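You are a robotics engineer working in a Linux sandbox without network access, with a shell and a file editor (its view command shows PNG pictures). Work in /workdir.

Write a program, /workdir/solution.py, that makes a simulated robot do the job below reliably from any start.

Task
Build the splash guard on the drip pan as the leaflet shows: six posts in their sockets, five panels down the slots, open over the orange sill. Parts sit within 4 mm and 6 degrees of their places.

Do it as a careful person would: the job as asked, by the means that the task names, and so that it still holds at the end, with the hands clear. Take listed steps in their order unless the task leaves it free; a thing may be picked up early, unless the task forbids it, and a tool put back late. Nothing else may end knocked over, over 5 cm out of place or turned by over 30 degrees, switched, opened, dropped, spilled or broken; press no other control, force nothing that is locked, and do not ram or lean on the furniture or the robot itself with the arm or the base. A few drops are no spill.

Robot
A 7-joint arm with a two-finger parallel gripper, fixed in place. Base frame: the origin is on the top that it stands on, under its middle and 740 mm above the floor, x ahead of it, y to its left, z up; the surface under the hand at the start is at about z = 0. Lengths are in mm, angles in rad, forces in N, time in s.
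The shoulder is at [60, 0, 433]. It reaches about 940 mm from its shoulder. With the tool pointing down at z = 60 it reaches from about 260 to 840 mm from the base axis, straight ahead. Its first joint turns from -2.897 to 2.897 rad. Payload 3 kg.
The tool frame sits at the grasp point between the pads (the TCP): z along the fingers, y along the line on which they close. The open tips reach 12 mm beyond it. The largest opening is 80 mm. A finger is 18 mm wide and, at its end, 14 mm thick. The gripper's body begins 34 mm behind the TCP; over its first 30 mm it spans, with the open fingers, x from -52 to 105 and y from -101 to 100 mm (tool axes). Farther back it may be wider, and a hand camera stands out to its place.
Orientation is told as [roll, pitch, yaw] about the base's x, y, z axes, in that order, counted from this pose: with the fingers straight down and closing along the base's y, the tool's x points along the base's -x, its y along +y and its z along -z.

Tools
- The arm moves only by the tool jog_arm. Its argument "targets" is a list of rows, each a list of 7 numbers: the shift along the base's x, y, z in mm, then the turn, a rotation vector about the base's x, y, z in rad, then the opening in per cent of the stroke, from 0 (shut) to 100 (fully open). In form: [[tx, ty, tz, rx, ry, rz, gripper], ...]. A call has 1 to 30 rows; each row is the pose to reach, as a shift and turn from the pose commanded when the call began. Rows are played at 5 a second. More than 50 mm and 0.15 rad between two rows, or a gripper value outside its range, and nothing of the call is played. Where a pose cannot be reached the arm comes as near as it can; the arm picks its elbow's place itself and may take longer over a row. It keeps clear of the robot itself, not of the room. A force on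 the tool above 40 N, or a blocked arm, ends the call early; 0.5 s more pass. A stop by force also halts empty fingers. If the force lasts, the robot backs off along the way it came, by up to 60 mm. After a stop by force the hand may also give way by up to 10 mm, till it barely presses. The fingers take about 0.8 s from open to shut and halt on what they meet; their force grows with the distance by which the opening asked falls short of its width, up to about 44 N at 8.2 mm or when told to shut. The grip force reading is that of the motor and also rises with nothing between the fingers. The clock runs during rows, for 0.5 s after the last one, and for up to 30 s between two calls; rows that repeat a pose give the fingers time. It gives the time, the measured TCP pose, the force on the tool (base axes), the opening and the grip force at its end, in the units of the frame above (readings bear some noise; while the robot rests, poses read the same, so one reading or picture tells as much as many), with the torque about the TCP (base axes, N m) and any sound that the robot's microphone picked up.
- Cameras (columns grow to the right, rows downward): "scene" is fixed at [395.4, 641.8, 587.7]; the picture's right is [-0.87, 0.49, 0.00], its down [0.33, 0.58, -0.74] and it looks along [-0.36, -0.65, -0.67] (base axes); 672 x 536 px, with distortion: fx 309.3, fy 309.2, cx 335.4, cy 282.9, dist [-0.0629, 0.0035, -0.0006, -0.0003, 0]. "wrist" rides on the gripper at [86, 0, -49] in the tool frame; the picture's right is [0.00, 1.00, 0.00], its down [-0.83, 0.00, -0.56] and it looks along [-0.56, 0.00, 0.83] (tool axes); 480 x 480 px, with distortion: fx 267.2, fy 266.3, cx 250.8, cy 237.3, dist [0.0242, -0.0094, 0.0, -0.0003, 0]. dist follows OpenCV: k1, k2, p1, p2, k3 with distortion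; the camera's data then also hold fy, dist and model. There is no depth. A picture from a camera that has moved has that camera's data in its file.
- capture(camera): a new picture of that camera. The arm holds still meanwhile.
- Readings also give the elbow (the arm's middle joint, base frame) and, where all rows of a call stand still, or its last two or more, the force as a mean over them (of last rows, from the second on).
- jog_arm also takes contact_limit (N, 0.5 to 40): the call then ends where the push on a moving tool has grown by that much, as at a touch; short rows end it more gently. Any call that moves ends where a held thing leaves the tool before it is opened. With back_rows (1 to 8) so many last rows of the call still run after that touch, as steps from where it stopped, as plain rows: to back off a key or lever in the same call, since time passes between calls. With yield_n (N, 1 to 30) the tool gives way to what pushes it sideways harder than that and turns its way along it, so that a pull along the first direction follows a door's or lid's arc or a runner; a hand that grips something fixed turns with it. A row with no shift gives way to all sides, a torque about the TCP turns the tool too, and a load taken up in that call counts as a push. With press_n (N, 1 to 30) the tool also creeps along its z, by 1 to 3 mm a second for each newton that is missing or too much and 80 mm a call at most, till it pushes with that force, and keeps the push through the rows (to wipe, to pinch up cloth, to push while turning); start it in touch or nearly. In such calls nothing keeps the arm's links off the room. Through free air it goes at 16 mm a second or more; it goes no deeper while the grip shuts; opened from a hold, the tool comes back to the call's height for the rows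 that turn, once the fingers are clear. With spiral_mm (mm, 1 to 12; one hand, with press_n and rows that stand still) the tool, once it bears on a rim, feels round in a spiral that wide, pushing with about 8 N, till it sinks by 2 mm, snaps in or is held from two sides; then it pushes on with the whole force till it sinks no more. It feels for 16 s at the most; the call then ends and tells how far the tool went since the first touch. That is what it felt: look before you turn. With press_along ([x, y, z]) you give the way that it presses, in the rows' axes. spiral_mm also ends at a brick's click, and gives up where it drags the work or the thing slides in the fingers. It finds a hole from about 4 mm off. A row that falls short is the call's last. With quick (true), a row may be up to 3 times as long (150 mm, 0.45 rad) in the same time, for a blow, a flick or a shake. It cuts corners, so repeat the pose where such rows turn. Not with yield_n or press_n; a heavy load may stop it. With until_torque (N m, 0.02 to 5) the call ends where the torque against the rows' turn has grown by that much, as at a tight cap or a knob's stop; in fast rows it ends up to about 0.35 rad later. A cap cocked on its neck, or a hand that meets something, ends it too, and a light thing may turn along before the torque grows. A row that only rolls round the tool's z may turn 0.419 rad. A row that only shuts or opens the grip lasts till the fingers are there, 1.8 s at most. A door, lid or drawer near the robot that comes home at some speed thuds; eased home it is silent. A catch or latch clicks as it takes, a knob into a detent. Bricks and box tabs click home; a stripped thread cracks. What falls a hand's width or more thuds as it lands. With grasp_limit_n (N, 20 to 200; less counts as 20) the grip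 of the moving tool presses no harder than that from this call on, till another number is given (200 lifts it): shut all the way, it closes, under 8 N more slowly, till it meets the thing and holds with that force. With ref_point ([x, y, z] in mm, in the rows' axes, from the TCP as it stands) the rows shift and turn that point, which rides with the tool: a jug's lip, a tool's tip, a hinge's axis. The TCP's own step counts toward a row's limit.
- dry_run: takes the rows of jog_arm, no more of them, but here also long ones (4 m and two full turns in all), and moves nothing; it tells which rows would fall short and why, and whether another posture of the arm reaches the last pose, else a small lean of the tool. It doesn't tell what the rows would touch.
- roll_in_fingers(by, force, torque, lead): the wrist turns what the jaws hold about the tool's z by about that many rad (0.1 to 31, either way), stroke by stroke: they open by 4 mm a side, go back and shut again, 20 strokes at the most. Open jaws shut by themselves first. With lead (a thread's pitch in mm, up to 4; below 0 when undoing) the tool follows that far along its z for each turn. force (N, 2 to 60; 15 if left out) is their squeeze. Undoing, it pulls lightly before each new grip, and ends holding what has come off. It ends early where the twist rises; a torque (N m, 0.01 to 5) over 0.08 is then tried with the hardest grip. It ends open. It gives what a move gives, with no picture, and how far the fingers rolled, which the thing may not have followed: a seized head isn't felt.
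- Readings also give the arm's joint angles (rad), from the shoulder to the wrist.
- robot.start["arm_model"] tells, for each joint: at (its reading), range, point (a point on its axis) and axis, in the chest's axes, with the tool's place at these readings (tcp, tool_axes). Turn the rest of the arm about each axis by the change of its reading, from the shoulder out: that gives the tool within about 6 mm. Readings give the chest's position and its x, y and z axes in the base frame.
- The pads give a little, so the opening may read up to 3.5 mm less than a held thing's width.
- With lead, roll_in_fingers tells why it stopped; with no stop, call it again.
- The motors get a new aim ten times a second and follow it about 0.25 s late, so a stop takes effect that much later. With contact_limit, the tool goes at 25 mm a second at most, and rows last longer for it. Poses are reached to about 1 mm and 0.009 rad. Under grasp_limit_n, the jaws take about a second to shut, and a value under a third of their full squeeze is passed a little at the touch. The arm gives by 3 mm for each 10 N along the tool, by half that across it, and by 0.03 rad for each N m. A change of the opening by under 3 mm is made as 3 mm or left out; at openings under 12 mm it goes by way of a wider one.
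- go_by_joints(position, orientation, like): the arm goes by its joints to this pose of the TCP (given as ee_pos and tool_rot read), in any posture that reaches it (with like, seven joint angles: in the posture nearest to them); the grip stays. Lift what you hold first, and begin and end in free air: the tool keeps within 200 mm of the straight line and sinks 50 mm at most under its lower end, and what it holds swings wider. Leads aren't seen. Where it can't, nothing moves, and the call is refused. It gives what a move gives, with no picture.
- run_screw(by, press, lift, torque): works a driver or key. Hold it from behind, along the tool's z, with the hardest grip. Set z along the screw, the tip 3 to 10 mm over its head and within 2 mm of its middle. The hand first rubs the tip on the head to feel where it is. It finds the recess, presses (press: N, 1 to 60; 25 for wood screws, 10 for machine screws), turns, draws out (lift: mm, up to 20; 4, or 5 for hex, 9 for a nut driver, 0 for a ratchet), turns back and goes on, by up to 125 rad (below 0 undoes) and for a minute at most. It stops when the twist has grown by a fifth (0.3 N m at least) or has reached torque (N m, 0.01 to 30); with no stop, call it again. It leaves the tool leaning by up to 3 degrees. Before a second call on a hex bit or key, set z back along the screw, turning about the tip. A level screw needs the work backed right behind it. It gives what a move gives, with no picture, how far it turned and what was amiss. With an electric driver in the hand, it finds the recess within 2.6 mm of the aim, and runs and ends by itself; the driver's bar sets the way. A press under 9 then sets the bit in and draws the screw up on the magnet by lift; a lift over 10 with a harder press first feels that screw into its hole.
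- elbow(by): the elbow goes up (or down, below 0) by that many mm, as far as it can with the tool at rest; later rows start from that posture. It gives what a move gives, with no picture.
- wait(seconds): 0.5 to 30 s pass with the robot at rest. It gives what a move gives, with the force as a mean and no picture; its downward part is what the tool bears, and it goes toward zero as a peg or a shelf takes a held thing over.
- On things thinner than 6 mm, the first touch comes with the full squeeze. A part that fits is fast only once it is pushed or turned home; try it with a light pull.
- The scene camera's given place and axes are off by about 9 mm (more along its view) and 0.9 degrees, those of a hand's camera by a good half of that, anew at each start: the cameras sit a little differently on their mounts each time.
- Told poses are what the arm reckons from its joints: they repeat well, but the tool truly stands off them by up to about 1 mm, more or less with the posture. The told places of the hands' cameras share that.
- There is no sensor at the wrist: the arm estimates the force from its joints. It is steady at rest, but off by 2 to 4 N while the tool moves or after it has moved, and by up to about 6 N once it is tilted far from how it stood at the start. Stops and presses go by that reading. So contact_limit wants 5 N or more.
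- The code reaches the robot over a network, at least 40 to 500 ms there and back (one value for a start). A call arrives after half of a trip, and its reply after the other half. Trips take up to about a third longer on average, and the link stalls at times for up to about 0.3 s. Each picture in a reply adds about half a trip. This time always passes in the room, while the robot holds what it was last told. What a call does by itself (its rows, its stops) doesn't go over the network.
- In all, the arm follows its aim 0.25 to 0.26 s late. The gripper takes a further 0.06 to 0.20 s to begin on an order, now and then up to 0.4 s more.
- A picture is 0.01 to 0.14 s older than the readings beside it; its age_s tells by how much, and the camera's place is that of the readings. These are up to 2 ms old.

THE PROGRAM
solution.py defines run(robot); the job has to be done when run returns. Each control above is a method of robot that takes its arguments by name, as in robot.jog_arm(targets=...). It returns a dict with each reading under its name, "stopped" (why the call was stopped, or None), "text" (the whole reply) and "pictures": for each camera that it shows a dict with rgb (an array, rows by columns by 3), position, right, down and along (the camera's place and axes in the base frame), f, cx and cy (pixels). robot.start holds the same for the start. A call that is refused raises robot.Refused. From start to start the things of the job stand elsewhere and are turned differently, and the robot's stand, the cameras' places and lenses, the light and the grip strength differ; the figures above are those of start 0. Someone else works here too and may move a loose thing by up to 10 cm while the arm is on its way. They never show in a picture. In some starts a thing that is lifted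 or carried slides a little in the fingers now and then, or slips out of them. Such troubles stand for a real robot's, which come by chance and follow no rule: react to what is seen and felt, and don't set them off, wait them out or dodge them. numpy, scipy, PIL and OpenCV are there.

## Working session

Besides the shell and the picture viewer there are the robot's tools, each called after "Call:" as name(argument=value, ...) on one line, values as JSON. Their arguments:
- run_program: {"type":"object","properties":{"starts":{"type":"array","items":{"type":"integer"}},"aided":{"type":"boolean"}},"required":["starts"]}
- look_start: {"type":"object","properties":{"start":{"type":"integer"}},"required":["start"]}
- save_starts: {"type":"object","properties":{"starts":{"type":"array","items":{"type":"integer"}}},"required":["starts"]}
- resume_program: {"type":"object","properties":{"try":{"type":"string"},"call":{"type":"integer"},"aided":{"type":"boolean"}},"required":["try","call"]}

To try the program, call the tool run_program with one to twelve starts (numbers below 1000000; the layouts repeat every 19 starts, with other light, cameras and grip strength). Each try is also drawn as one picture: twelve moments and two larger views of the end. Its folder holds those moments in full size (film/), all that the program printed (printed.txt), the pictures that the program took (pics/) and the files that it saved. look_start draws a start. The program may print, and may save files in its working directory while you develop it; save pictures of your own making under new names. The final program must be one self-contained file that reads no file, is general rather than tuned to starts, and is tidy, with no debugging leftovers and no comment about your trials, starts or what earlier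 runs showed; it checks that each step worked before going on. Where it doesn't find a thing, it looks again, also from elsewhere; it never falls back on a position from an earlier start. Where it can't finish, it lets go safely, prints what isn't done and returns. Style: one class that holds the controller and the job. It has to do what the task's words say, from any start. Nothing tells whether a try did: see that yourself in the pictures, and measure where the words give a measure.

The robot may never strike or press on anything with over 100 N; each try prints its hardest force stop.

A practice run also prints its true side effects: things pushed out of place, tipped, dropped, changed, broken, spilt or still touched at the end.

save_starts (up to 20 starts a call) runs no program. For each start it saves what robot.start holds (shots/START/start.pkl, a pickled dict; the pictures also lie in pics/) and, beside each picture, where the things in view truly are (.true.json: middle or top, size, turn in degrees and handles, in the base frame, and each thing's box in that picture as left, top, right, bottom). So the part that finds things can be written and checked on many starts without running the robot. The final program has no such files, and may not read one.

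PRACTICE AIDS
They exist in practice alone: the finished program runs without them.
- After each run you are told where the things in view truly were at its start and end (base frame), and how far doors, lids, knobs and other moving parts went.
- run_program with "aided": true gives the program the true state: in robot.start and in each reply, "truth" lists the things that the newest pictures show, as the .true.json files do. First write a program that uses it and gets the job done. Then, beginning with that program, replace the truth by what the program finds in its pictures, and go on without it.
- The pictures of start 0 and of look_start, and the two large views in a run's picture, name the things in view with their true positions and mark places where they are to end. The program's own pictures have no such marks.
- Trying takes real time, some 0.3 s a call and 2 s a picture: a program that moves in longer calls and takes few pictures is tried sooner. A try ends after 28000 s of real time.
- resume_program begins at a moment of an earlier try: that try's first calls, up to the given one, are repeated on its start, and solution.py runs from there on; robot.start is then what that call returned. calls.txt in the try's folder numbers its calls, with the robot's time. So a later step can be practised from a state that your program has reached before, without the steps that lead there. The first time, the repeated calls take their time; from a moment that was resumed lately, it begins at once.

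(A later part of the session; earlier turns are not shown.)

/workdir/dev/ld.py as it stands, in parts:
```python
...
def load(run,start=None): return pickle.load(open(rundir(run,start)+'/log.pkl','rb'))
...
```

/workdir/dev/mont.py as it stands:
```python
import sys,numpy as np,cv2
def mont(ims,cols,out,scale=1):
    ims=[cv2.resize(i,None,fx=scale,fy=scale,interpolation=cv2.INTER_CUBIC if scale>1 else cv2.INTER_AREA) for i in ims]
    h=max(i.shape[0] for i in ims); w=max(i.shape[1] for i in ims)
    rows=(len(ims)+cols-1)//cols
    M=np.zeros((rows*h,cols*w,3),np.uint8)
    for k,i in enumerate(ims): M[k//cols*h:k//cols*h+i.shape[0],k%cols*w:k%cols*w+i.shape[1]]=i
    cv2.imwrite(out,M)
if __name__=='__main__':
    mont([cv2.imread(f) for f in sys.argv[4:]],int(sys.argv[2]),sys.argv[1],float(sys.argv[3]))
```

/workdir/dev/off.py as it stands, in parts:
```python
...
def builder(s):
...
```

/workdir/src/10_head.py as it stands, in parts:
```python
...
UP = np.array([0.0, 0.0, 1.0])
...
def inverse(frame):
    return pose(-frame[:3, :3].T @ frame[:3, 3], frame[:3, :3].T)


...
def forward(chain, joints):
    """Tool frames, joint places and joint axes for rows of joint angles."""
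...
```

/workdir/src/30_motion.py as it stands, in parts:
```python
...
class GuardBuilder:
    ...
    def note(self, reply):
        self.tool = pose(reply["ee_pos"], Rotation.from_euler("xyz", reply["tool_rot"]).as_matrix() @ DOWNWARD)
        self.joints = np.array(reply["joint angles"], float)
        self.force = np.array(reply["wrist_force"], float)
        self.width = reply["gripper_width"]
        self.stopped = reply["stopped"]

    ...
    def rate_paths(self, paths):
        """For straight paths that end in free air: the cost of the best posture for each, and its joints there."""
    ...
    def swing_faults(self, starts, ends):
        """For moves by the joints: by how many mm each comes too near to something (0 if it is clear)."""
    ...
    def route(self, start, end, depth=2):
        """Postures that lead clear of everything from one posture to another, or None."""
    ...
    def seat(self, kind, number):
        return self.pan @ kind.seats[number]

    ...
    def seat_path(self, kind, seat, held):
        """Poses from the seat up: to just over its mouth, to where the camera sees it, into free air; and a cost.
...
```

```bash
cd /workdir && cat src/22_panel.py src/23_held.py src/25_kinds.py; cat dev/footer.py dev/build.sh dev/ld.py dev/off.py dev/h4.py; cat /tmp/sc.py
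```

```text
# ---------------------------------------------------------------- panels
# A panel's frame lies in the middle of its top edge, x along it, z up.

HALVES = [upright((0, 0, 0), k * np.pi) for k in range(2)]
EDGE_HALF = PANEL_LENGTH / 2 - PANEL_CHAMFER
PANEL_TOP = np.concatenate([segment((-EDGE_HALF + 2, side * PANEL_THICK / 2, 0), (EDGE_HALF - 2, side * PANEL_THICK / 2, 0),
                                    (0, side, 0), 24) for side in (-1, 1)])


def spot_panel_tops(view, frame, half_x, half_y, most):
    """Frames and marks of the bright top edges that lie about along the frame's x, best first."""
    step = 0.75
    offsets = plan_grid(pose(), PANEL_LENGTH / 2 + 6, 6, step)
    template = (np.clip((PANEL_THICK / 2 - np.abs(offsets[..., 1])) / step + 0.5, 0, 1)
                * np.clip((PANEL_LENGTH / 2 - 1 - np.abs(offsets[..., 0])) / step + 0.5, 0, 1))
    rows, columns = np.array(template.shape) // 2
    found = []
    for yaw in np.radians(np.arange(-4.5, 4.6, 1.5)):
        turned = frame @ upright((0, 0, 0), yaw)
        grid = plan_grid(turned, half_x + columns * step, half_y + rows * step, step)
        flat, covered = rectify(view, view.white, grid)
        ridge = cv2.morphologyEx(flat, cv2.MORPH_TOPHAT, np.ones((11, 1)))
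        score = (match(np.minimum(ridge, 0.2), template, 0.015) * covered)[rows:-rows, columns:-columns]
        grid, best = grid[rows:-rows, columns:-columns], score.argmax(1)
        for row, _ in peaks(score.max(1, keepdims=True), 15 / step, 0.35, most + 2):
            found.append((pose(grid[row, best[row]], turned[:3, :3]), score[row, best[row]]))
    tops = []
    for top, mark in sorted(found, key=lambda item: -item[1]):
        if all(abs((top[:3, 3] - other[:3, 3]) @ frame[:3, 1]) > 15 for other, _ in tops):
            tops.append((top, mark))
    return tops[:most]


def fit_panel_top(view, frame):
    """The top edge's exact line at the given height, and the share of its outline that shows."""
    frame, borne = fit_edges(view, view.white, PANEL_TOP, frame, (0.01, 2, 0.01, 1e-4, 1e-4, 0.03), (2.5, 1.5), 0.02)
    return frame, borne.mean()


# ---------------------------------------------------------------- a part in the fingers
# An outline here is a list of edges that count equally, however many samples each has.

def post_silhouette(eye):
    """A post's outline as seen from above and aside: its flanks, the near rim of its shoulder and its top."""
    facing = math.atan2(eye[1], eye[0])
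    grazing = math.acos(min(POST_RADIUS / np.hypot(*eye[:2]), 1.0))
    flanks = [segment(POST_RADIUS * heading(angle) - 28 * UP, POST_RADIUS * heading(angle) - (POST_BODY - 2) * UP,
                      heading(angle), 14) for angle in (facing - grazing, facing + grazing)]
    angles = facing + np.linspace(-1.15, 1.15, 25)
    shoulder = arc(POST_RADIUS, angles[np.abs((angles + np.pi / 3) % (2 * np.pi / 3) - np.pi / 3) > 0.36], -POST_BODY)
    return [np.concatenate(flanks), shoulder, POST_TOP[::2]]


def panel_silhouette(eye):
    """A panel's narrow faces as seen from beyond one end: their long edges, and the three corners across them."""
    end, side = math.copysign(1.0, eye[0]), np.array([0.0, PANEL_THICK / 2, 0.0])
    foot = np.array([end * PANEL_LENGTH / 2, 0, PANEL_CHAMFER - PANEL_HEIGHT])
    neck = np.array([end * PANEL_LENGTH / 2, 0, -PANEL_CHAMFER])
    crown = np.array([end * EDGE_HALF, 0, 0])
    runs = [(foot, foot + 20 * UP, 6), (foot + 20 * UP, neck, 8), (crown, crown * 0.75, 5)]
    sides = [np.concatenate([segment(a + way * side, b + way * side, way * side / side[1], count) for a, b, count in runs])
             for way in (-1, 1)]
    corners = [segment(corner - 0.6 * side, corner + 0.6 * side, (end, 0, 0), 3) for corner in (foot, neck, crown)]
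    return sides + [corners[0], np.concatenate(corners[1:])]


def best_slide(view, edge, weights, contrast, breadth, random):
    """The tool's frame after the slide between the pads that lays the edge (in tool axes) best on the picture's."""
    image = np.log(cv2.GaussianBlur(view.rgb, (0, 0), 0.8) + 15)
    spread = np.array([4 * breadth, 0.5, 5 * breadth, 0.004, 0.13 * breadth ** 2, 0.003])
    kept = np.zeros((1, 6))
    for width, count, reach in ((1.0, 12000, 3.0), (0.25, 4000, 2.5), (0.1, 2000, 2.0), (0.04, 1000, 1.5)):
        scatter = width * random.normal(size=(count, 6)) * random.uniform(0.2, 1.3, (count, 1))
        trials = np.vstack([kept, kept[random.integers(len(kept), size=count)] + scatter])
        spins = view.tool[:3, :3] @ turn(trials[:, 3:] * spread[3:])
        shifts = apply(view.tool, trials[:, :3] * spread[:3])
        on, along = (project(view, points @ spins.transpose(0, 2, 1) + shifts[:, None])
                     for points in (edge[:, 0], edge[:, 0] + 0.1 * edge[:, 1]))
        across = reach * (along - on)[..., ::-1] * (1, -1) / (np.linalg.norm(along - on, axis=2, keepdims=True) + 1e-9)
        steps = np.linalg.norm(sample(image, on - across) - sample(image, on + across), axis=2)
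        marks = steps / (steps + contrast) @ weights - 0.02 * np.linalg.norm(trials, axis=1)
        kept = trials[np.argsort(-marks)[:50]]
    return nudged(view.tool, kept[0] * spread)


def fit_held(view, kind, held):
    """A part's frame in the tool's after it may have slid, and the share of its outline that shows there."""
    def outline_in_tool(frame):
        edges = kind.silhouette(apply(inverse(view.tool @ frame), view.frame[:3, 3]))
        return moved(frame, np.concatenate(edges)), np.concatenate([[1 / len(e) / len(edges)] * len(e) for e in edges])

    random, best, best_share = np.random.default_rng(0), held, 0.0
    for breadth in (0.3, 1.0, 1.0, 1.4):
        slid = inverse(view.tool) @ best_slide(view, *outline_in_tool(held), kind.contrast, breadth, random) @ held
        edge, weights = outline_in_tool(slid)
        frame, borne = fit_edges(view, view.rgb, edge, view.tool, (1.5, 1, 1.5, 0.01, 0.02, 0.004), (2.5, 1.5), 1.2)
        if borne @ weights > best_share + (0.08 if gap(slid, best)[1] > 0.04 else 0.0):
            best, best_share = inverse(view.tool) @ frame @ slid, borne @ weights
        if best_share > 0.82:
            break
    return best, best_share


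def locate_disc(view, frame, half):
    """The frame of the empty socket that shows within half of the given one, or None."""
    grid = plan_grid(frame, half + 16, half + 16, 1.0)
    for spot in peaks(disc_scores(view, grid, 1.0)[16:-16, 16:-16], 1, 0.55, 1):
        disc, borne = fit_edges(view, view.gray, disc_samples([0]) - outline(SOCKET_PLACES[0], 0, 0),
                                pose(grid[16:-16, 16:-16][spot], frame[:3, :3]), (2, 2, 0.01, 1e-4, 1e-4, 1e-4), (2.5, 1.5), 3)
        if borne.mean() > 0.6:
            return disc
    return None


def locate_post(view, frame, half):
    """The frame of the post whose top shows within half of the given one, or None."""
    for top, _ in spot_post_tops(view, frame[:3, 3], half, 1):
        top, share = fit_post_top(view, top)
        if share > 0.5:
            return min((top @ third for third in THIRDS), key=lambda turned: gap(turned, frame)[1])
    return None


def locate_panel(view, frame, half):
    """The frame of the panel whose top edge shows within half of the given one's line, or None."""
    for top, mark in spot_panel_tops(view, frame, 1, half, 1):
        top, share = fit_panel_top(view, top)
        if share > 0.5 and mark > 0.5:
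            return shifted(top, top[:3, 0] * ((frame[:3, 3] - top[:3, 3]) @ top[:3, 0]))
    return None


# ---------------------------------------------------------------- the two kinds of part

def post_kind():
    styles = [(yaw, tilt) for tilt in np.radians([0, 12, -12, 22, -22, 32, 42]) for yaw in (np.pi / 3, 0.0)]
    ring = POST_RADIUS * heading(np.arange(8) * np.pi / 4)
    return Record(name="post", turns=THIRDS, thickness=2 * POST_RADIUS, opening=44.0, entry=POST_FOOT,
                  seats=[socket @ pose(UP * POST_BODY) for socket in SOCKETS],
                  grasps=[third @ hand_pose(-12 * UP, yaw, tilt) for yaw, tilt in styles for third in THIRDS],
                  grasp_costs=np.repeat([6 * abs(tilt) + 2 * (tilt < 0) + 0.5 * (yaw == 0) for yaw, tilt in styles], 3),
                  points=np.vstack([ring - depth * UP for depth in (0, 20, 40, 60)]),
                  lowest=np.array([-(POST_BODY + POST_FOOT) * UP]),
                  drops=(0.0,), hover=62.0, step_back=30.0, step_aside=0.0,
                  locate=locate_post, silhouette=post_silhouette, contrast=0.5, stock=[], placed=set())


def panel_kind():
    styles = [(0, 0), (18, 0), (-18, 0), (34, 0), (-34, 0), (18, 15), (34, 15), (18, 30), (34, 30), (34, 42), (52, 32), (52, 44)]
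    middles = (SOCKET_PLACES[:-1] + SOCKET_PLACES[1:]) / 2
    return Record(name="panel", turns=HALVES, thickness=PANEL_THICK, opening=26.0, entry=POST_BODY,
                  seats=[upright(middle + UP * PANEL_HEIGHT, (k + 2) * np.pi / 3) for k, middle in enumerate(middles)],
                  grasps=[half @ hand_pose((offset, 0, -9), 0.0, math.radians(tilt)) for offset, tilt in styles for half in HALVES],
                  grasp_costs=np.repeat([abs(offset) / 12 + tilt / 10 for offset, tilt in styles], 2),
                  points=np.array([(x, 0, -z) for x in np.linspace(-0.5, 0.5, 11) * PANEL_LENGTH for z in (0, 20, 40)]),
                  lowest=np.array([(end * PANEL_LENGTH / 2, 0, -PANEL_HEIGHT) for end in (-1, 1)]),
                  drops=(0.0, 10.0, 20.0, 30.0), hover=107.0, step_back=0.0, step_aside=40.0,
                  locate=locate_panel, silhouette=panel_silhouette, contrast=0.15, stock=[], placed=set())




import pickle as _pk, time as _tm, traceback as _tb
class _Spy:
    def __init__(s, robot):
        s._r = robot; s.start = robot.start; s.Refused = robot.Refused; s._log = [('start', {}, dict(robot.start))]; s._n = 0; s._notes = []
    def __getattr__(s, name):
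        def f(**kw):
            try: r = getattr(s._r, name)(**kw)
            except s.Refused as e:
                print(f'  #REFUSED {name} {np.round(kw.get("like",[]),2)} {e}'); raise
            s._n += 1; s._log.append((name, kw, dict(r)))
            if 'ee_pos' in r:
                x = ''
                if name == 'go_by_joints': x = f" dq={np.abs(np.array(kw['like'])-r['joint angles']).max():.2f}"
                odd = [l for l in r['text'].split('\n') if any(w in l for w in ('leant', 'sound', 'heard', 'short', 'slid', 'left'))]
                print(f"  #{s._n} {name[:3]} t={r['time']} p={r['ee_pos']} F={r['wrist_force']} w={r['gripper_width']} q={np.round(r['joint angles'],2).tolist()}{x} {(r['stopped'] or '')[:60]}")
                if odd: print('ODD', s._n, odd)
            else:
                print(f"  #{s._n} {name} {r['text'] if name!='capture' else kw}")
                if r.get('would fall short'): print('DRY', s._n, r['text'][:150])
            return r
        return f
def _trace(spy):
    G = GuardBuilder
    def wrap(owner, name, say):
        get, put = (globals().get, globals().__setitem__) if owner is None else (lambda n: getattr(owner, n, None), lambda n, v: setattr(owner, n, v))
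        old = get(name)
        if old is None: return
        def new(*a, **k):
            before = {x: getattr(a[0], x) for x in ('pan', 'board')} if owner else None
            r = old(*a, **k)
            try:
                t = say(r, before, *a, **k)
                if t: print(f'{name}@{spy._n}', t)
            except Exception: print(_tb.format_exc())
            return r
        put(name, new)
    r1 = lambda x: np.round(np.asarray(x, float), 1).tolist()
    def rel(a, b):
        d = inverse(a) @ b; return f'{r1(d[:3,3])} {r1(np.degrees(turn_vector(d[:3,:3])))}'
    def held(r, _, view, kind, h):
        spy._notes.append(('held', spy._n, h, r[0])); low = np.array([0, 0, -90.])
        return f'top {r1(r[0][:3,3]-h[:3,3])} low {r1(apply(r[0],low)-apply(h,low))} share {r[1]:.2f} tilt {np.degrees(np.arctan2(h[0,2],-h[2,2])):.0f} x {h[0,3]:.0f}'
    def loc(r, _, view, frame, half):
        if __import__('sys')._getframe(2).f_code.co_name in ('fetch', 'install'): return 'NONE' if r is None else rel(frame, r)
    wrap(None, 'fit_held', held)
    wrap(None, 'locate_post', loc); wrap(None, 'locate_panel', loc)
    wrap(G, 'calibrate', lambda r, b, s: print('mount', s.mount_error.round(4).tolist(), s.pan[:3,3].round(2), np.degrees(yaw_of(s.pan))))
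    wrap(G, 'sight_corners', lambda r, b, s, *a: ' '.join(f'{k}:{r1((p-apply(s.pan,SOCKET_PLACES[k]))[:2])}' for k, p in r.items()) or 'none')
    wrap(G, 'find_pan', lambda r, b, s, *a: rel(b['pan'], s.pan))
    for n in ('survey_holder', 'survey_rack'): wrap(G, n, lambda r, b, s, *a: str([r1((inverse(s.board) @ f)[:2,3]) for f in r]))
    wrap(G, 'press_home', lambda r, b, s, *a: f'{r:.1f}'); wrap(G, 'insert', lambda r, b, s, *a: 'OUT' if r is None else f'proud {r:.1f}'); wrap(G, 'put_back', lambda *a: 'done'); wrap(G, 'inspect', lambda r, b, s: f'{s.posts.placed} {s.panels.placed}')
    def done(r, b, s, kind, number):
        spy._notes.append(('installed', spy._n, kind.name, number, s.pan)); return f'== {kind.name} {number} r={s.reach_to(s.seat(kind, number)):.0f}'
    wrap(G, 'install', done)
_run = run
def run(robot):
    np.set_printoptions(suppress=True, precision=3, linewidth=200)
    spy = _Spy(robot); _trace(spy); t = _tm.process_time()
    try: _run(spy)
    except Exception: print(_tb.format_exc())
    finally: _pk.dump(spy._log, open('log.pkl', 'wb')); _pk.dump(spy._notes, open('notes.pkl', 'wb'))
    print('cpu', round(_tm.process_time() - t)); print(' ' * 3000)
cd /workdir; cat src/[123]* ${1:-src/4*} dev/footer.py > solution.py; python3 -c "import ast;ast.parse(open('solution.py').read())"
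import pickle,sys,glob
sys.path.insert(0,'/workdir/dev')
from mont import mont
exec(''.join(open(f).read() for f in sorted(glob.glob('/workdir/src/[12]*.py'))))
np.set_printoptions(suppress=True,precision=2,linewidth=200)
def tool_of(r): return pose(r["ee_pos"], Rotation.from_euler("xyz", r["tool_rot"]).as_matrix() @ DOWNWARD)
def rundir(run,start=None): return glob.glob(f'/workdir/runs/{int(run):03d}_start{"*" if start is None else start}')[0]
def load(run,start=None): return pickle.load(open(rundir(run,start)+'/log.pkl','rb'))
def mount_of(run,start=None):
    l=[l for l in open(rundir(run,start)+'/printed.txt') if l.startswith('mount')][0]
    return np.array(eval(l[l.index('['):l.index(']')+1]))
def shots(L):
    out={}; last=L[0][2]
    for n,(name,kw,r) in enumerate(L):
        if 'ee_pos' in r: last=r
        if name=='capture': out[n]=(r['pictures'][kw['camera']],tool_of(last),last['gripper_width'],r.get('truth'))
    return out
def bgr(pic,g=1.3): return np.clip(pic['rgb'][:,:,::-1].astype(float)*g,0,255).astype(np.uint8).copy()

def mnt(L): return inverse(tool_of(L[0][2]))@camera_frame(L[0][2]['pictures']['wrist'])
def calib(run,start):
    """mount error and pan by the present fit_mount, on the run's first four wrist views after the start"""
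    L=load(run,start); S=shots(L); l=[l for l in open(rundir(run,start)+'/printed.txt') if l.startswith('mount')][0]
    w=l[l.index(']')+1:].replace('[','').replace(']','').split(); pan=upright([float(x) for x in w[:3]],np.radians(float(w[3])))
    n0=[n for n in S if n+6 in S and n+2 in S and n+4 in S and abs(L[n-1][2]['joint angles'][0]-L[n+5][2]['joint angles'][0])<0.3][0]
    return fit_mount([make_view(S[n][0],mnt(L)) for n in range(n0,n0+7,2)],pan)
"""offline planner harness"""
import pickle,sys,glob,json,os
os.environ['OMP_NUM_THREADS']='1'; os.environ['OPENBLAS_NUM_THREADS']='1'
exec(''.join(open(f).read() for f in sorted(glob.glob('/workdir/src/[1234]*.py'))))
np.set_printoptions(suppress=True,precision=2,linewidth=200)
def truth(s):
    T={}
    cur=None
    for l in open('/workdir/truth.txt'):
        if l.startswith('=='): cur=int(l.split()[1]); continue
        if cur!=s: continue
        name=l[:l.index('[')].strip(); p=eval(l[l.index('['):l.index(']')+1]); yaw=float(l.split(']')[-1].split()[0])
        T.setdefault(name,[]).append((np.array(p),np.radians(yaw)))
    return T
def builder(s):
    st=pickle.load(open(f'/workdir/shots/{s}/start.pkl','rb'))
    b=GuardBuilder(Record(start=st)); T=truth(s)
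    p,y=T.get('rd kit board',[(np.array([433,-315,0.]),np.pi) if s==4 else (np.array([529,83,0.]),np.radians(-135))])[0]; b.board=upright(p*(1,1,0),y)
    p,yp=T['nal drip pan'][0]; b.pan=upright(np.r_[p[:2],34],yp+np.radians(300))
    posts=[b.board@upright((x,yy,111),np.radians(25*(3*j+i))) for j,yy in enumerate((-50,40)) for i,x in enumerate((-370,-305,-240))]
    panels=[b.board@pose((300,yy,88)) for yy in range(-100,93,48)]
    return b,posts,panels
exec(open('/workdir/dev/off.py').read())
from multiprocessing import Pool
def f(s):
    b,posts,panels=builder(s); out=f'{s:2d}:'
    b.posts.stock=sorted(posts,key=b.reach_to); b.panels.stock=sorted(panels,key=b.reach_to,reverse=True)
    for kind in (b.posts,b.panels):
      for number in sorted(range(len(kind.seats)), key=lambda number: -(inverse(b.board) @ b.seat(kind, number))[1, 3]):
        part=kind.stock[0]; seat=b.seat(kind,number); n=len(kind.turns)
        sp, costs = zip(*(b.seat_path(kind, seat, inverse(grasp)) for grasp in kind.grasps))
        c1=b.rate_paths(sp)[0]+costs; seating=c1.reshape(-1,n).min(1).repeat(n)
        paths=[b.lift_path(part@g) for g in kind.grasps]
        c2,q=b.rate_paths(paths); c2=c2+b.crowding([p[0] for p in paths],part)
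        tot=seating+c2+kind.grasp_costs; i=tot.argmin(); g=kind.grasps[i//n*n]
        j=i//n*n+c1[i//n*n:i//n*n+n].argmin(); drop=sp[j][0][2,3]-(seat@kind.grasps[j])[2,3]
        out+=f' {g[0,3]:.0f}/{np.degrees(np.arcsin(g[2,0])):.0f}'+(f'v{drop:.0f}' if drop>1 else '')+f'({c2[i]:.0f},{seating[i]:.0f},n{np.isfinite(tot).sum()})'
        del kind.stock[0]; kind.placed.add(number)
      out+='\n   '
    return out.rstrip()+'\n'
with Pool(2) as p: print(''.join(p.map(f,range(19))))
exec(open('/workdir/dev/off.py').read())
b,_,_=builder(2)
Q=[];bad=[]
for f in glob.glob('/workdir/runs/0*/log.pkl'):
    L=pickle.load(open(f,'rb'))
    for n,(name,kw,r) in enumerate(L):
        if name=='go_by_joints' and 'like' in kw:
            d=np.abs(np.array(kw['like'])-r['joint angles']).max()
            if not r['stopped']: Q.append(r['joint angles']+[d,1])
            if d>0.12 and not r['stopped']: print(f[14:26],n,np.array(kw['like']),np.array(r['joint angles'])-kw['like'])
        elif name=='jog_arm': Q.append(r['joint angles']+[0,0])
Q=np.array(Q); np.save('/tmp/Q.npy',Q)
bad=np.array([[-1.12,1.58,1.25,2.57,0.04,2.06,0.17],[-1.65,.15,2.14,2.94,-1.35,1.52,.24],[-2.07,.12,1.72,2.94,-.91,-.1,-.72]])
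def feats(q):
    T,P,A=forward(b.chain,q); sh=P[:,0]
    own={'col':[sh-UP*z for z in (60,120,180,240,300)],'bar':[sh+A[:,1]*y for y in (-65,0,65)],'upper':[sh+A[:,2]*z for z in (100,170,240)]}
    tp=lambda p: np.einsum('nij,j->ni',T[:,:3,:3],np.array(p,float))+T[:,:3,3]
    mov={'wrist':[P[:,4]+A[:,5]*y for y in (-60,0,60)],'l7':[tp((0,0,-z)) for z in (130,200,270)],'hand':[tp((0,y,-70)) for y in (-70,0,70)],'cam':[tp((86,0,-49))],'tip':[tp((0,0,0))]}
    return {f'{m}-{o}':np.min([np.linalg.norm(p-s,axis=1) for p in mov[m] for s in own[o]],0) for m in mov for o in own}
F=feats(Q[:,:7]); B=feats(bad)
for k in F: print(k,np.percentile(F[k],[0,1,5,25]).round(0),B[k].round(0))
print(np.percentile(Q[:,:7],[0,1,99,100],axis=0))
```

```bash
cd /workdir && sed -i "s#glob.glob('/workdir/runs/0\*/log.pkl')#[g for g in sorted(glob.glob('/workdir/runs/0*/log.pkl')) if int(g[14:17])>=7]#" /tmp/sc.py && python3 /tmp/sc.py; ls runs; grep -h REFUSED runs/01*/printed.txt | cut -c1-260 | head -30
```

```text
007_start11/ 7 [ 1.09  0.15 -0.9   2.49  0.21  0.57 -3.55] [-0.13 -0.02  0.12  0.01 -0.05 -0.01  0.04]
009_start14/ 126 [-2.44  0.07  1.11  2.82 -1.26  0.9  -1.16] [ 0.19 -0.02 -0.18  0.    0.01 -0.01  0.  ]
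012_start14/ 134 [-2.11  0.    0.9   2.89 -1.01  0.64 -0.97] [ 0.26  0.   -0.26 -0.    0.    0.01  0.  ]
wrist-col [139. 200. 226. 280.] [323. 189. 200.]
wrist-bar [138. 142. 175. 253.] [301. 148. 148.]
wrist-upper [234. 243. 266. 316.] [365. 240. 250.]
l7-col [203. 249. 295. 366.] [284. 259. 301.]
l7-bar [148. 231. 259. 335.] [236. 235. 226.]
l7-upper [253. 317. 350. 391.] [330. 345. 289.]
hand-col [150. 176. 238. 314.] [203. 205. 280.]
hand-bar [149. 207. 251. 348.] [180. 221. 275.]
hand-upper [267. 321. 355. 429.] [280. 340. 385.]
cam-col [138. 153. 222. 358.] [201. 240. 342.]
cam-bar [122. 208. 259. 365.] [143. 189. 329.]
cam-upper [237. 292. 359. 454.] [218. 293. 440.]
tip-col [136. 160. 255. 366.] [170. 291. 367.]
tip-bar [210. 235. 315. 408.] [120. 273. 371.]
tip-upper [323. 352. 421. 494.] [232. 384. 480.]
[[-2.71 -1.15 -2.01  0.76 -1.66  0.03 -3.56]
 [-2.54 -1.   -1.69  1.03 -1.65  0.12 -3.49]
 [ 1.79  1.21  2.44  2.98  1.73  1.46  1.72]
 [ 2.18  1.36  2.53  3.    2.12  1.73  1.81]]
002_start11
003_start14
004_start14
005_start11
006_start7
007_start11
008_start14
008_start7
009_start11
009_start14
009_start2
010_start14
011_start14
012_start14
012_start2
012_start6
  #REFUSED go_by_joints [-1.74 -0.13  1.32  2.89 -0.96  0.92 -0.74] it found no way there; nothing moved
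  #REFUSED go_by_joints [-1.74 -0.13  1.32  2.89 -0.96  0.92 -0.74] it found no way there; nothing moved
  #REFUSED go_by_joints [-1.74 -0.13  1.32  2.89 -0.96  0.92 -0.74] it found no way there; nothing moved
  #REFUSED go_by_joints [-2.46  0.1   1.04  2.89 -1.01  0.53 -0.91] it found no way there; nothing moved
  #REFUSED go_by_joints [-2.46  0.1   1.04  2.89 -1.01  0.53 -0.91] it found no way there; nothing moved
  #REFUSED go_by_joints [-2.46  0.1   1.04  2.89 -1.01  0.53 -0.91] it found no way there; nothing moved
  #REFUSED go_by_joints [-2.52  0.61  1.86  2.89 -1.24  0.62 -0.95] it found no way there; nothing moved
  #REFUSED go_by_joints [-2.52  0.61  1.86  2.89 -1.24  0.62 -0.95] it found no way there; nothing moved
  #REFUSED go_by_joints [-2.52  0.63  1.77  2.85 -1.23  0.65 -0.91] it found no way there; nothing moved
  #REFUSED go_by_joints [-1.98 -0.33  1.55  2.89 -0.52  0.86 -2.14] it found no way there; nothing moved
  #REFUSED go_by_joints [-1.85  0.2   1.85  2.89 -0.65  1.52  0.21] it found no way there; nothing moved
```

```bash
cd /workdir && python3 -c "
import pickle,numpy as np
st=pickle.load(open('shots/2/start.pkl','rb'))
print(st.keys()); print(st['arm_model']); print(st['text'][:3000])
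"; ls shots; cat truth.txt | head -40
```

```text
dict_keys(['stopped', 'text', 'time', 'ee_pos', 'tool_rot', 'wrist_force', 'ft_torque', 'gripper_width', 'grip_force', 'joint angles', 'elbow', 'chest position', 'chest axes', 'pictures', 'arm_model'])
{'at': [-0.84125, -0.21956, -0.01518, 2.75012, -0.00855, 0.61156, -0.84998], 'range': [[-2.86234, 2.86234], [-1.72788, 1.72788], [-2.86234, 2.86234], [0.10472, 3.03687], [-2.86234, 2.86234], [-0.57596, 3.12414], [-3.64774, 2.07694]], 'point': [[60.0, 0.0, 0.0], [60.0, 0.0, 0.0], [14.1, 51.3, 308.5], [66.9, -9.6, 326.4], [256.2, -226.4, 59.2], [256.2, -226.4, 59.2], [314.2, -292.5, -47.9]], 'axis': [[0.0, 0.0, 1.0], [0.7455, 0.6665, 0.0], [-0.1451, 0.1623, 0.976], [0.7552, 0.6554, 0.0033], [0.378, -0.4314, -0.8191], [0.7506, 0.6608, -0.0017], [-0.0017, -0.0006, -1.0]], 'slides': [False, False, False, False, False, False, False], 'tcp': [314.0, -292.5, -147.9], 'tool_axes': [[-1.0, -0.0011, 0.0017], [-0.0011, 1.0, -0.0006], [-0.0017, -0.0006, -1.0]]}
time: 0.0
ee_pos: [313.9, -292.7, 285.1]
tool_rot: [0.0, 0.002, 0.0]
wrist_force: [0.0, 0.0, 0.0]
ft_torque: [0.0, 0.0, 0.0]
gripper_width: 80.0
grip_force: 0.1
joint angles: [-0.841, -0.22, -0.016, 2.751, -0.009, 0.611, -0.85]
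elbow: [66.9, -10.0, 758.9]
chest position: [0.0, 0.1, 433.1]
chest axes: [[1.0, -0.0002, 0.0], [0.0002, 1.0, 0.0], [0.0, 0.0, 1.0]]
0
1
10
11
12
13
14
15
16
17
18
2
3
4
5
6
7
8
9
== 0 [336.5, -328.3, 324.4] [0.001, 0.0, -0.002] [-0.859, -0.19, -0.012, 2.59, -0.002, 0.744, -0.869] [395.4 641.8 587.7] [0.1, 0.2, 433.0]
   nal drip pan [407.0, -234.0, 27.0] [302.0, 264.0, 38.0] -12.0 0
    corner post [803.0, -265.0, 60.0] [24.0, 24.0, 102.0] 180.0 0
    corner post [738.0, -265.0, 60.0] [24.0, 24.0, 102.0] -155.0 0
    corner post [673.0, -265.0, 60.0] [24.0, 24.0, 102.0] -130.0 0
    corner post [803.0, -355.0, 60.0] [24.0, 24.0, 102.0] -105.0 0
    corner post [738.0, -355.0, 60.0] [24.0, 24.0, 102.0] -80.0 0
    corner post [673.0, -355.0, 60.0] [24.0, 24.0, 102.0] -55.0 0
   guard panel [133.0, -215.0, 48.0] [125.0, 3.0, 80.0] 180.0 0
   guard panel [133.0, -263.0, 48.0] [125.0, 3.0, 80.0] 180.0 0
   guard panel [133.0, -311.0, 48.0] [125.0, 3.0, 80.0] 180.0 0
   guard panel [133.0, -359.0, 48.0] [125.0, 3.0, 80.0] 180.0 0
   guard panel [133.0, -407.0, 48.0] [125.0, 3.0, 80.0] 180.0 0
   rd kit board [433.0, -315.0, 14.0] [880.0, 320.0, 28.0] 180.0 0
   uard leaflet [433.0, -583.0, 133.0] [420.0, 193.0, 265.0] 180.0 0
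== 1 [479.4, -76.7, 268.2] [0.0, 0.0, 0.002] [0.714, -0.105, -0.915, 2.635, -0.154, 0.576, -0.07] [400.1 487.7 593.1] [0.2, 0.1, 433.0]
   nal drip pan [335.0, -214.0, 27.0] [302.0, 264.0, 38.0] -20.0 0
    corner post [703.0, -265.0, 60.0] [24.0, 24.0, 102.0] 180.0 0
    corner post [638.0, -265.0, 60.0] [24.0, 24.0, 102.0] -155.0 0
    corner post [573.0, -265.0, 60.0] [24.0, 24.0, 102.0] -130.0 0
    corner post [703.0, -355.0, 60.0] [24.0, 24.0, 102.0] -105.0 0
    corner post [638.0, -355.0, 60.0] [24.0, 24.0, 102.0] -80.0 0
    corner post [573.0, -355.0, 60.0] [24.0, 24.0, 102.0] -55.0 0
   guard panel [33.0, -215.0, 48.0] [125.0, 3.0, 80.0] 180.0 0
   guard panel [33.0, -263.0, 48.0] [125.0, 3.0, 80.0] 180.0 0
   guard panel [33.0, -311.0, 48.0] [125.0, 3.0, 80.0] 180.0 0
   guard panel [33.0, -359.0, 48.0] [125.0, 3.0, 80.0] 180.0 0
   guard panel [33.0, -407.0, 48.0] [125.0, 3.0, 80.0] 180.0 0
   rd kit board [333.0, -315.0, 14.0] [880.0, 320.0, 28.0] 180.0 0
== 2 [313.9, -292.7, 285.1] [0.0, 0.002, 0.0] [-0.841, -0.22, -0.016, 2.751, -0.009, 0.611, -0.85] [398.2 490.7 587.7] [0.0, 0.1, 433.1]
   nal drip pan [361.0, -56.0, 27.0] [302.0, 264.0, 38.0] -59.0 0
    corner post [614.0, 239.0, 60.0] [24.0, 24.0, 102.0] -135.0 0
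    corner post [568.0, 193.0, 60.0] [24.0, 24.0, 102.0] -110.0 0
    corner post [522.0, 147.0, 60.0] [24.0, 24.0, 102.0] -85.0 0
    corner post [677.0, 175.0, 60.0] [24.0, 24.0, 102.0] -60.0 0
    corner post [631.0, 129.0, 60.0] [24.0, 24.0, 102.0] -35.0 0
    corner post [585.0, 83.0, 60.0] [24.0, 24.0, 102.0] -10.0 0
   guard panel [105.0, -199.0, 48.0] [125.0, 3.0, 80.0] -135.0 0
   guard panel [139.0, -233.0, 48.0] [125.0, 3.0, 80.0] -135.0 0
   guard panel [172.0, -267.0, 48.0] [125.0, 3.0, 80.0] -135.0 0
```

```bash
cd /workdir && grep -v '^\s*$' runs/012_start2/printed.txt | tail -32 | cut -c1-250; python3 - <<'E'
exec(open('/workdir/dev/ld.py').read())
L=load(12,2)
for n,(name,kw,r) in enumerate(L):
    if r.get('stopped') and name=='go_by_joints': print(n,kw,r['text'][:700]); break
E
```

```text
locate_post@112 NONE
locate_post@112 [-0.2, -0.0, 0.0] [0.0, 0.0, -0.0]
sight_corners@112 4:[0.2, -0.0] 5:[0.2, 0.0]
install@112 == post 5 r=176
  #113 go_ t=175.4 p=[197.7, -25.5, 191.9] F=[3.5, -0.2, 0.8] w=39.9 q=[-1.87, 0.8, 1.19, 2.77, -0.54, 1.43, 0.47] dq=0.78 the arm was blocked (forearm on something outside); the comm
ODD 113 ['the forearm leant on something, up to 62 N']
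Setback: the arm was blocked (forearm on something outside); the commanded pose is now the measured one
  #114 jog t=176.5 p=[197.4, -25.2, 214.7] F=[2.0, 0.0, -0.3] w=39.9 q=[-1.96, 0.77, 1.31, 2.79, -0.48, 1.47, 0.46] 
  #115 go_ t=177.9 p=[194.0, -25.6, 212.7] F=[2.1, 0.3, 1.1] w=39.9 q=[-1.94, 0.74, 1.29, 2.79, -0.46, 1.46, 0.5] dq=1.08 the arm was blocked (forearm on something outside); the comm
ODD 115 ['the forearm leant on something, up to 26 N']
Setback: the arm was blocked (forearm on something outside); the commanded pose is now the measured one
  #116 jog t=178.9 p=[194.1, -25.5, 214.8] F=[1.1, 0.4, 0.1] w=39.9 q=[-1.95, 0.73, 1.3, 2.79, -0.46, 1.47, 0.49] 
ODD 116 ['the forearm leant on something, up to 30 N']
  #117 go_ t=180.2 p=[193.3, -25.1, 214.6] F=[1.1, 0.2, 1.1] w=39.9 q=[-1.96, 0.73, 1.3, 2.8, -0.45, 1.46, 0.51] dq=1.31 the arm was blocked (forearm on something outside); the comm
ODD 117 ['the forearm leant on something, up to 28 N']
Setback: the arm was blocked (forearm on something outside); the commanded pose is now the measured one
  #118 jog t=181.2 p=[193.3, -25.1, 214.6] F=[1.0, 0.4, 1.1] w=39.9 q=[-1.96, 0.72, 1.3, 2.8, -0.45, 1.46, 0.51] 
ODD 118 ['the forearm leant on something, up to 9 N']
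  #119 go_ t=182.5 p=[193.1, -25.3, 213.8] F=[1.2, 1.1, 0.4] w=39.9 q=[-1.95, 0.72, 1.3, 2.8, -0.44, 1.45, 0.52] dq=1.25 the arm was blocked (forearm on something outside); the comm
ODD 119 ['the forearm leant on something, up to 41 N']
Setback: the arm was blocked (forearm on something outside); the commanded pose is now the measured one
  #120 jog t=183.4 p=[193.0, -25.3, 214.6] F=[1.9, 0.2, -0.6] w=39.9 q=[-1.96, 0.72, 1.3, 2.8, -0.44, 1.46, 0.52] 
ODD 120 ['the forearm leant on something, up to 16 N']
  #121 go_ t=184.7 p=[192.0, -24.9, 214.7] F=[1.9, -0.3, 1.1] w=39.9 q=[-1.96, 0.72, 1.29, 2.8, -0.44, 1.46, 0.52] dq=1.12 the arm was blocked (forearm on something outside); the comm
ODD 121 ['the forearm leant on something, up to 34 N']
Setback: the arm was blocked (forearm on something outside); the commanded pose is now the measured one
  #122 jog t=185.7 p=[192.0, -24.9, 214.7] F=[2.0, -0.3, 1.2] w=39.9 q=[-1.96, 0.72, 1.29, 2.8, -0.44, 1.46, 0.52] 
ODD 122 ['the forearm leant on something, up to 10 N']
  #123 go_ t=187.0 p=[191.5, -24.7, 215.4] F=[2.7, -1.0, -0.3] w=39.9 q=[-1.96, 0.7, 1.3, 2.8, -0.41, 1.44, 0.53] dq=1.07 the arm was blocked (forearm on something outside); the comm
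ODD 123 ['the forearm leant on something, up to 28 N']
Setback: the arm was blocked (forearm on something outside); the commanded pose is now the measured one
cpu 13
113 {'position': [170.3857236339332, 129.02816640904928, 392.57328062599345], 'orientation': [1.9334349188966717, 0.159857853050418, 1.9945440193855548], 'like': [-1.1201065889324613, 1.5778800000000002, 1.2510776348516874, 2.5714447107443563, 0.04385813240991421, 2.0564292978013636, 0.17069860214879556]} time: 175.4
ee_pos: [197.7, -25.5, 191.9]
tool_rot: [0.408, 1.058, -0.046]
wrist_force: [3.5, -0.2, 0.8]
ft_torque: [-0.06, -0.1, -0.04]
gripper_width: 39.9
grip_force: 0.0
joint angles: [-1.874, 0.801, 1.192, 2.766, -0.538, 1.429, 0.471]
elbow: [59.1, -260.1, 631.1]
the forearm leant on something, up to 62 N
chest position: [0.0, 0.1, 433.1]
chest axes: [[1.0, 0.0, 0.0], [0.0, 1.0, 0.0], [0.0, 0.0, 1.0]]
hardest press of base, trunk or arm so far: 50 N
stops so far: 1
stopped: the arm was blocked (forearm on something outside); the commanded pose is now the measured one
```

```bash
cd /workdir && grep -v '^\s*$' runs/012_start14/printed.txt | sed -n '/post 0 r\|#13[0-9]/,$p' | tail -120 | head -50 | cut -c1-220
```

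```text
install@127 == post 4 r=305
  #128 go_ t=226.7 p=[401.6, -13.7, 308.1] F=[0.8, 0.4, 1.4] w=39.8 q=[0.42, -0.5, -0.48, 2.89, -0.56, 0.72, -1.06] dq=0.02 
  #129 go_ t=229.8 p=[258.8, -212.8, 268.9] F=[0.4, -0.5, 2.1] w=39.8 q=[0.07, -0.89, -1.15, 2.97, -1.03, 0.97, -2.48] dq=0.02 
  #130 capture {'camera': 'wrist'}
survey_rack@130 [[299.8, 93.9], [300.5, 45.9], [300.5, -2.2], [300.5, -50.2], [301.2, -98.5]]
  #REFUSED go_by_joints [-1.74 -0.13  1.32  2.89 -0.96  0.92 -0.74] it found no way there; nothing moved
  #131 go_ t=234.8 p=[218.3, -289.7, 333.2] F=[2.9, -2.9, -3.0] w=39.8 q=[-0.81, -0.51, 0.06, 2.93, -1.01, 0.95, -1.6] dq=0.03 
  #REFUSED go_by_joints [-1.74 -0.13  1.32  2.89 -0.96  0.92 -0.74] it found no way there; nothing moved
  #132 go_ t=237.3 p=[223.2, -269.7, 279.9] F=[2.6, -2.8, -0.6] w=39.8 q=[-1.22, -0.3, 0.64, 2.9, -1.0, 0.95, -1.15] dq=0.05 
  #REFUSED go_by_joints [-1.74 -0.13  1.32  2.89 -0.96  0.92 -0.74] it found no way there; nothing moved
  #REFUSED go_by_joints [-2.46  0.1   1.04  2.89 -1.01  0.53 -0.91] it found no way there; nothing moved
  #133 go_ t=240.3 p=[144.7, -284.3, 206.1] F=[0.5, -0.2, 0.9] w=39.8 q=[-1.76, -0.09, 0.76, 2.89, -1.02, 0.75, -1.02] dq=0.08 
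  #REFUSED go_by_joints [-2.46  0.1   1.04  2.89 -1.01  0.53 -0.91] it found no way there; nothing moved
  #134 go_ t=242.5 p=[117.9, -282.0, 178.1] F=[1.0, -1.6, -0.5] w=39.8 q=[-1.85, 0.0, 0.64, 2.89, -1.01, 0.65, -0.96] dq=0.26 
  #REFUSED go_by_joints [-2.46  0.1   1.04  2.89 -1.01  0.53 -0.91] it found no way there; nothing moved
  #135 go_ t=245.0 p=[212.8, -307.9, 162.7] F=[-0.4, 0.2, -0.6] w=39.8 q=[-2.32, 0.35, 1.1, 2.72, -0.99, 0.61, -0.9] dq=0.05 
  #136 go_ t=246.9 p=[311.2, -264.7, 207.1] F=[-0.2, 0.7, 1.3] w=39.8 q=[-2.53, 0.7, 1.49, 2.73, -1.19, 0.77, -0.79] dq=0.03 
  #137 dry_run every row is in reach
  #138 jog t=249.1 p=[311.2, -264.5, 206.9] F=[-0.2, 0.7, 1.3] w=25.7 q=[-2.53, 0.7, 1.49, 2.73, -1.19, 0.77, -0.79] 
  #139 capture {'camera': 'wrist'}
locate_panel@139 [-0.0, 0.1, 0.0] [-0.0, -0.0, 0.3]
  #140 jog t=251.9 p=[311.5, -264.5, 108.9] F=[-0.5, -2.0, 1.4] w=25.7 q=[-2.15, 0.82, 1.01, 2.61, -1.55, 0.67, -0.57] 
  #141 jog t=254.5 p=[311.4, -264.4, 79.1] F=[0.5, 0.8, 1.3] w=25.7 q=[-2.08, 0.89, 0.91, 2.56, -1.65, 0.66, -0.51] 
  #142 jog t=256.1 p=[311.3, -264.5, 79.1] F=[-0.1, 0.5, 2.0] w=3.1 q=[-2.08, 0.89, 0.91, 2.56, -1.65, 0.66, -0.52] 
  #143 jog t=258.3 p=[310.8, -264.2, 206.9] F=[0.0, -0.4, -0.7] w=3.1 q=[-2.53, 0.67, 1.49, 2.74, -1.17, 0.74, -0.8] 
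  #144 capture {'camera': 'wrist'}
fit_held@144 top [-0.5, -0.3, 0.7] low [-0.1, 0.1, 0.7] share 0.99 tilt -0 x 0
  #145 go_ t=261.9 p=[310.9, -264.2, 208.2] F=[0.7, -0.7, -1.3] w=3.1 q=[-2.54, 0.71, 1.5, 2.73, -1.19, 0.78, -0.8] dq=0.02 
  #146 dry_run every row is in reach
  #147 jog t=264.3 p=[311.1, -264.6, 109.6] F=[0.5, 0.3, 1.9] w=3.1 q=[-2.16, 0.82, 1.01, 2.61, -1.55, 0.67, -0.57] 
  #148 jog t=267.4 p=[311.1, -264.9, 79.2] F=[2.9, 1.3, 1.3] w=3.1 q=[-2.08, 0.89, 0.91, 2.56, -1.65, 0.66, -0.52] stopped in row 9: the force on the tool changed by as much a
  #149 jog t=269.1 p=[311.1, -264.9, 79.2] F=[2.8, 1.3, 1.5] w=21.8 q=[-2.08, 0.89, 0.91, 2.56, -1.65, 0.66, -0.52] 
  #150 jog t=271.3 p=[310.6, -264.0, 207.4] F=[-2.3, -1.2, 0.2] w=21.8 q=[-2.54, 0.66, 1.49, 2.74, -1.16, 0.72, -0.82] 
put_back@150 done
Setback: no posture of the arm gets there
  #151 jog t=273.0 p=[310.6, -264.1, 214.6] F=[-0.5, -1.3, 0.5] w=30.0 q=[-2.57, 0.67, 1.53, 2.74, -1.14, 0.74, -0.83] 
  #152 go_ t=275.1 p=[266.2, -245.0, 181.7] F=[1.2, -1.1, 1.6] w=30.0 q=[-2.55, 0.26, 1.46, 2.89, -0.69, 0.37, -1.36] dq=0.01 
  #153 go_ t=277.9 p=[327.8, -94.7, 195.1] F=[0.3, -2.0, -0.4] w=30.0 q=[-1.51, -0.27, 1.43, 2.88, -0.1, 0.64, -1.94] dq=0.07 
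  #154 go_ t=281.1 p=[426.2, 71.8, 322.9] F=[-1.9, -1.6, -1.2] w=30.0 q=[-0.22, -0.39, 0.45, 2.76, 0.24, 0.76, -3.13] dq=0.01 
  #155 capture {'camera': 'wrist'}
find_pan@155 [-2.5, 0.8, 0.0] [0.0, 0.0, 0.2]
inspect@155 {0, 1, 2, 3, 4, 5} set()
  #156 go_ t=284.3 p=[382.2, -98.6, 310.0] F=[2.0, -0.6, 0.9] w=30.0 q=[-0.15, -0.45, -0.1, 2.88, -0.33, 0.74, -2.99] dq=0.03 
  #157 go_ t=286.9 p=[258.5, -212.1, 269.4] F=[1.4, 0.3, 1.6] w=30.0 q=[-0.07, -0.73, -0.98, 3.0, -0.86, 0.82, -2.59] dq=0.01 
  #158 capture {'camera': 'wrist'}
survey_rack@158 [[300.5, 93.8], [300.5, 45.9], [300.5, -2.2], [300.5, -50.1], [301.2, -98.4]]
  #159 go_ t=292.9 p=[-30.0, -373.8, 316.8] F=[1.5, 0.7, -0.2] w=30.0 q=[-2.2, -0.42, 0.56, 2.88, -1.27, 0.5, -1.3] dq=0.07 
  #160 go_ t=295.5 p=[162.6, -355.3, 165.6] F=[0.4, -1.2, 0.9] w=30.0 q=[-2.59, 0.42, 1.09, 2.7, -1.12, 0.48, -0.97] dq=0.05 
  #161 go_ t=297.3 p=[310.6, -264.1, 207.1] F=[-1.6, -2.5, 0.9] w=30.0 q=[-2.54, 0.7, 1.49, 2.73, -1.2, 0.77, -0.79] dq=0.03 
  #162 dry_run every row is in reach
```

```bash
cd /workdir && cat > /tmp/a.py <<'E'
exec(open('/workdir/dev/off.py').read())
L=pickle.load(open('runs/012_start14/log.pkl','rb')); N=pickle.load(open('runs/012_start14/notes.pkl','rb'))
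b,posts,panels=builder(14)
b.pan=[n for n in N if n[0]=='installed'][-1][4]; b.posts.placed=set(range(6))
b.note(L[143][2]); b.aim=b.tool
h=[n for n in N if n[0]=='held' and n[1]==144][0][3]
b.held=Record(kind=b.panels,frame=h)
kind=b.panels
number=max(range(5),key=lambda number: (inverse(b.board) @ b.seat(kind, number))[1, 3])
plans=[b.seat_path(kind,b.seat(kind,number)@t,h) for t in kind.turns]
c,q=b.rate_paths([p[0] for p in plans]); print(c,[p[1] for p in plans],q,b.joints)
for k in range(2):
    print(b.swing_faults(b.joints[None],q[k][None]), [b.route(b.joints,q[k]) for _ in range(3)])
def feats(q):
    T,P,A=forward(b.chain,q); sh=P[:,0]
    own={'col':[sh-UP*z for z in (60,120,180,240,300)],'bar':[sh+A[:,1]*y for y in (-65,0,65)],'barP':[sh+A[:,1]*65],'barM':[sh-A[:,1]*65],'upper':[sh+A[:,2]*z for z in (100,170,240)]}
    tp=lambda p: np.einsum('nij,j->ni',T[:,:3,:3],np.array(p,float))+T[:,:3,3]
    mov={'wr':[P[:,4]],'wrP':[P[:,4]+A[:,5]*60],'wrM':[P[:,4]-A[:,5]*60],'l7':[tp((0,0,-z)) for z in (130,200,270)],'hand':[tp((0,y,-70)) for y in (-70,0,70)],'cam':[tp((86,0,-49))],'tip':[tp((0,0,0))]}
    return {f'{m}-{o}':np.min([np.linalg.norm(p-s,axis=1) for p in mov[m] for s in own[o]],0) for m in mov for o in own}
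Q=np.load('/tmp/Q.npy'); G=Q[Q[:,8]==1]
bad=np.array([[-1.74,-0.13,1.32,2.89,-0.96,0.92,-0.74],[-2.46,0.1,1.04,2.89,-1.01,0.53,-0.91],[-2.52,.61,1.86,2.89,-1.24,.62,-.95],[-1.98,-.33,1.55,2.89,-.52,.86,-2.14],[-1.85,.2,1.85,2.89,-.65,1.52,.21],[-2.44,0.07,1.11,2.82,-1.26,0.9,-1.16],[-2.11,0,.9,2.89,-1.01,.64,-.97],[-1.12,1.58,1.25,2.57,0.04,2.06,0.17]])
F=feats(G[:,:7]); J=feats(Q[Q[:,8]==0,:7]); B=feats(bad)
for k in F:
    if F[k].min()>B[k].min()-20: print(k,np.sort(F[k])[:5].round(0),np.sort(J[k])[:3].round(0),B[k].round(0))
E
python3 /tmp/a.py
```

```text
[3.77 3.49] [np.float64(0.0), np.float64(0.0)] [[ 0.79  0.21 -0.74  2.51  0.29  0.5   1.81]
 [ 0.69  0.19 -0.65  2.52  0.26  0.48 -1.31]] [-2.53  0.67  1.49  2.74 -1.17  0.74 -0.8 ]
(array([123.52]), array([22.])) [None, None, None]
(array([99.34]), array([21.45])) [None, None, None]
wr-col [239. 240. 240. 243. 243.] [197. 205. 205.] [261. 256. 270. 260. 263. 283. 259. 343.]
wr-bar [178. 178. 178. 179. 180.] [180. 182. 183.] [199. 208. 200. 196. 199. 227. 214. 301.]
wr-barP [180. 180. 180. 180. 181.] [204. 205. 210.] [199. 208. 200. 196. 199. 227. 214. 301.]
wrP-col [211. 211. 211. 212. 212.] [213. 213. 213.] [214. 209. 219. 232. 234. 228. 212. 364.]
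wrP-bar [144. 148. 154. 155. 159.] [167. 172. 174.] [156. 160. 154. 177. 179. 175. 165. 305.]
wrP-barP [159. 162. 164. 166. 168.] [167. 172. 174.] [156. 160. 154. 177. 179. 175. 165. 305.]
wrP-upper [239. 240. 240. 240. 240.] [265. 267. 273.] [259. 258. 253. 275. 270. 268. 258. 372.]
l7-col [234. 254. 254. 258. 268.] [203. 204. 204.] [289. 302. 320. 292. 233. 314. 301. 284.]
l7-bar [215. 230. 238. 239. 239.] [148. 162. 162.] [261. 262. 260. 267. 215. 276. 269. 236.]
l7-barP [215. 230. 238. 239. 239.] [231. 238. 244.] [261. 262. 260. 267. 215. 276. 269. 236.]
l7-upper [318. 326. 330. 331. 331.] [252. 263. 263.] [365. 343. 334. 374. 331. 365. 350. 330.]
hand-col [155. 163. 168. 174. 205.] [150. 150. 151.] [214. 226. 268. 263. 154. 269. 229. 203.]
hand-upper [267. 277. 292. 299. 314.] [267. 277. 299.] [337. 366. 364. 354. 314. 363. 358. 280.]
cam-col [151. 168. 169. 187. 213.] [138. 139. 139.] [310. 323. 367. 352. 151. 381. 334. 201.]
cam-bar [122. 172. 192. 210. 211.] [141. 141. 142.] [293. 342. 332. 351. 122. 370. 347. 143.]
cam-barP [122. 172. 192. 213. 218.] [141. 141. 142.] [293. 342. 332. 351. 122. 370. 347. 143.]
cam-barM [211. 220. 226. 228. 229.] [236. 236. 236.] [382. 424. 448. 453. 230. 459. 414. 269.]
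cam-upper [237. 283. 289. 291. 292.] [252. 252. 252.] [390. 435. 442. 465. 236. 456. 432. 219.]
tip-col [152. 154. 163. 183. 195.] [136. 137. 137.] [280. 287. 347. 261. 162. 319. 289. 170.]
tip-bar [210. 222. 235. 244. 256.] [222. 230. 230.] [320. 357. 346. 303. 210. 362. 356. 120.]
tip-barP [210. 222. 235. 244. 256.] [222. 230. 230.] [320. 357. 346. 303. 210. 362. 356. 120.]
tip-barM [291. 294. 296. 296. 297.] [295. 295. 296.] [398. 437. 444. 387. 291. 438. 421. 234.]
tip-upper [323. 339. 350. 353. 367.] [335. 335. 335.] [429. 465. 463. 421. 323. 459. 457. 232.]
```

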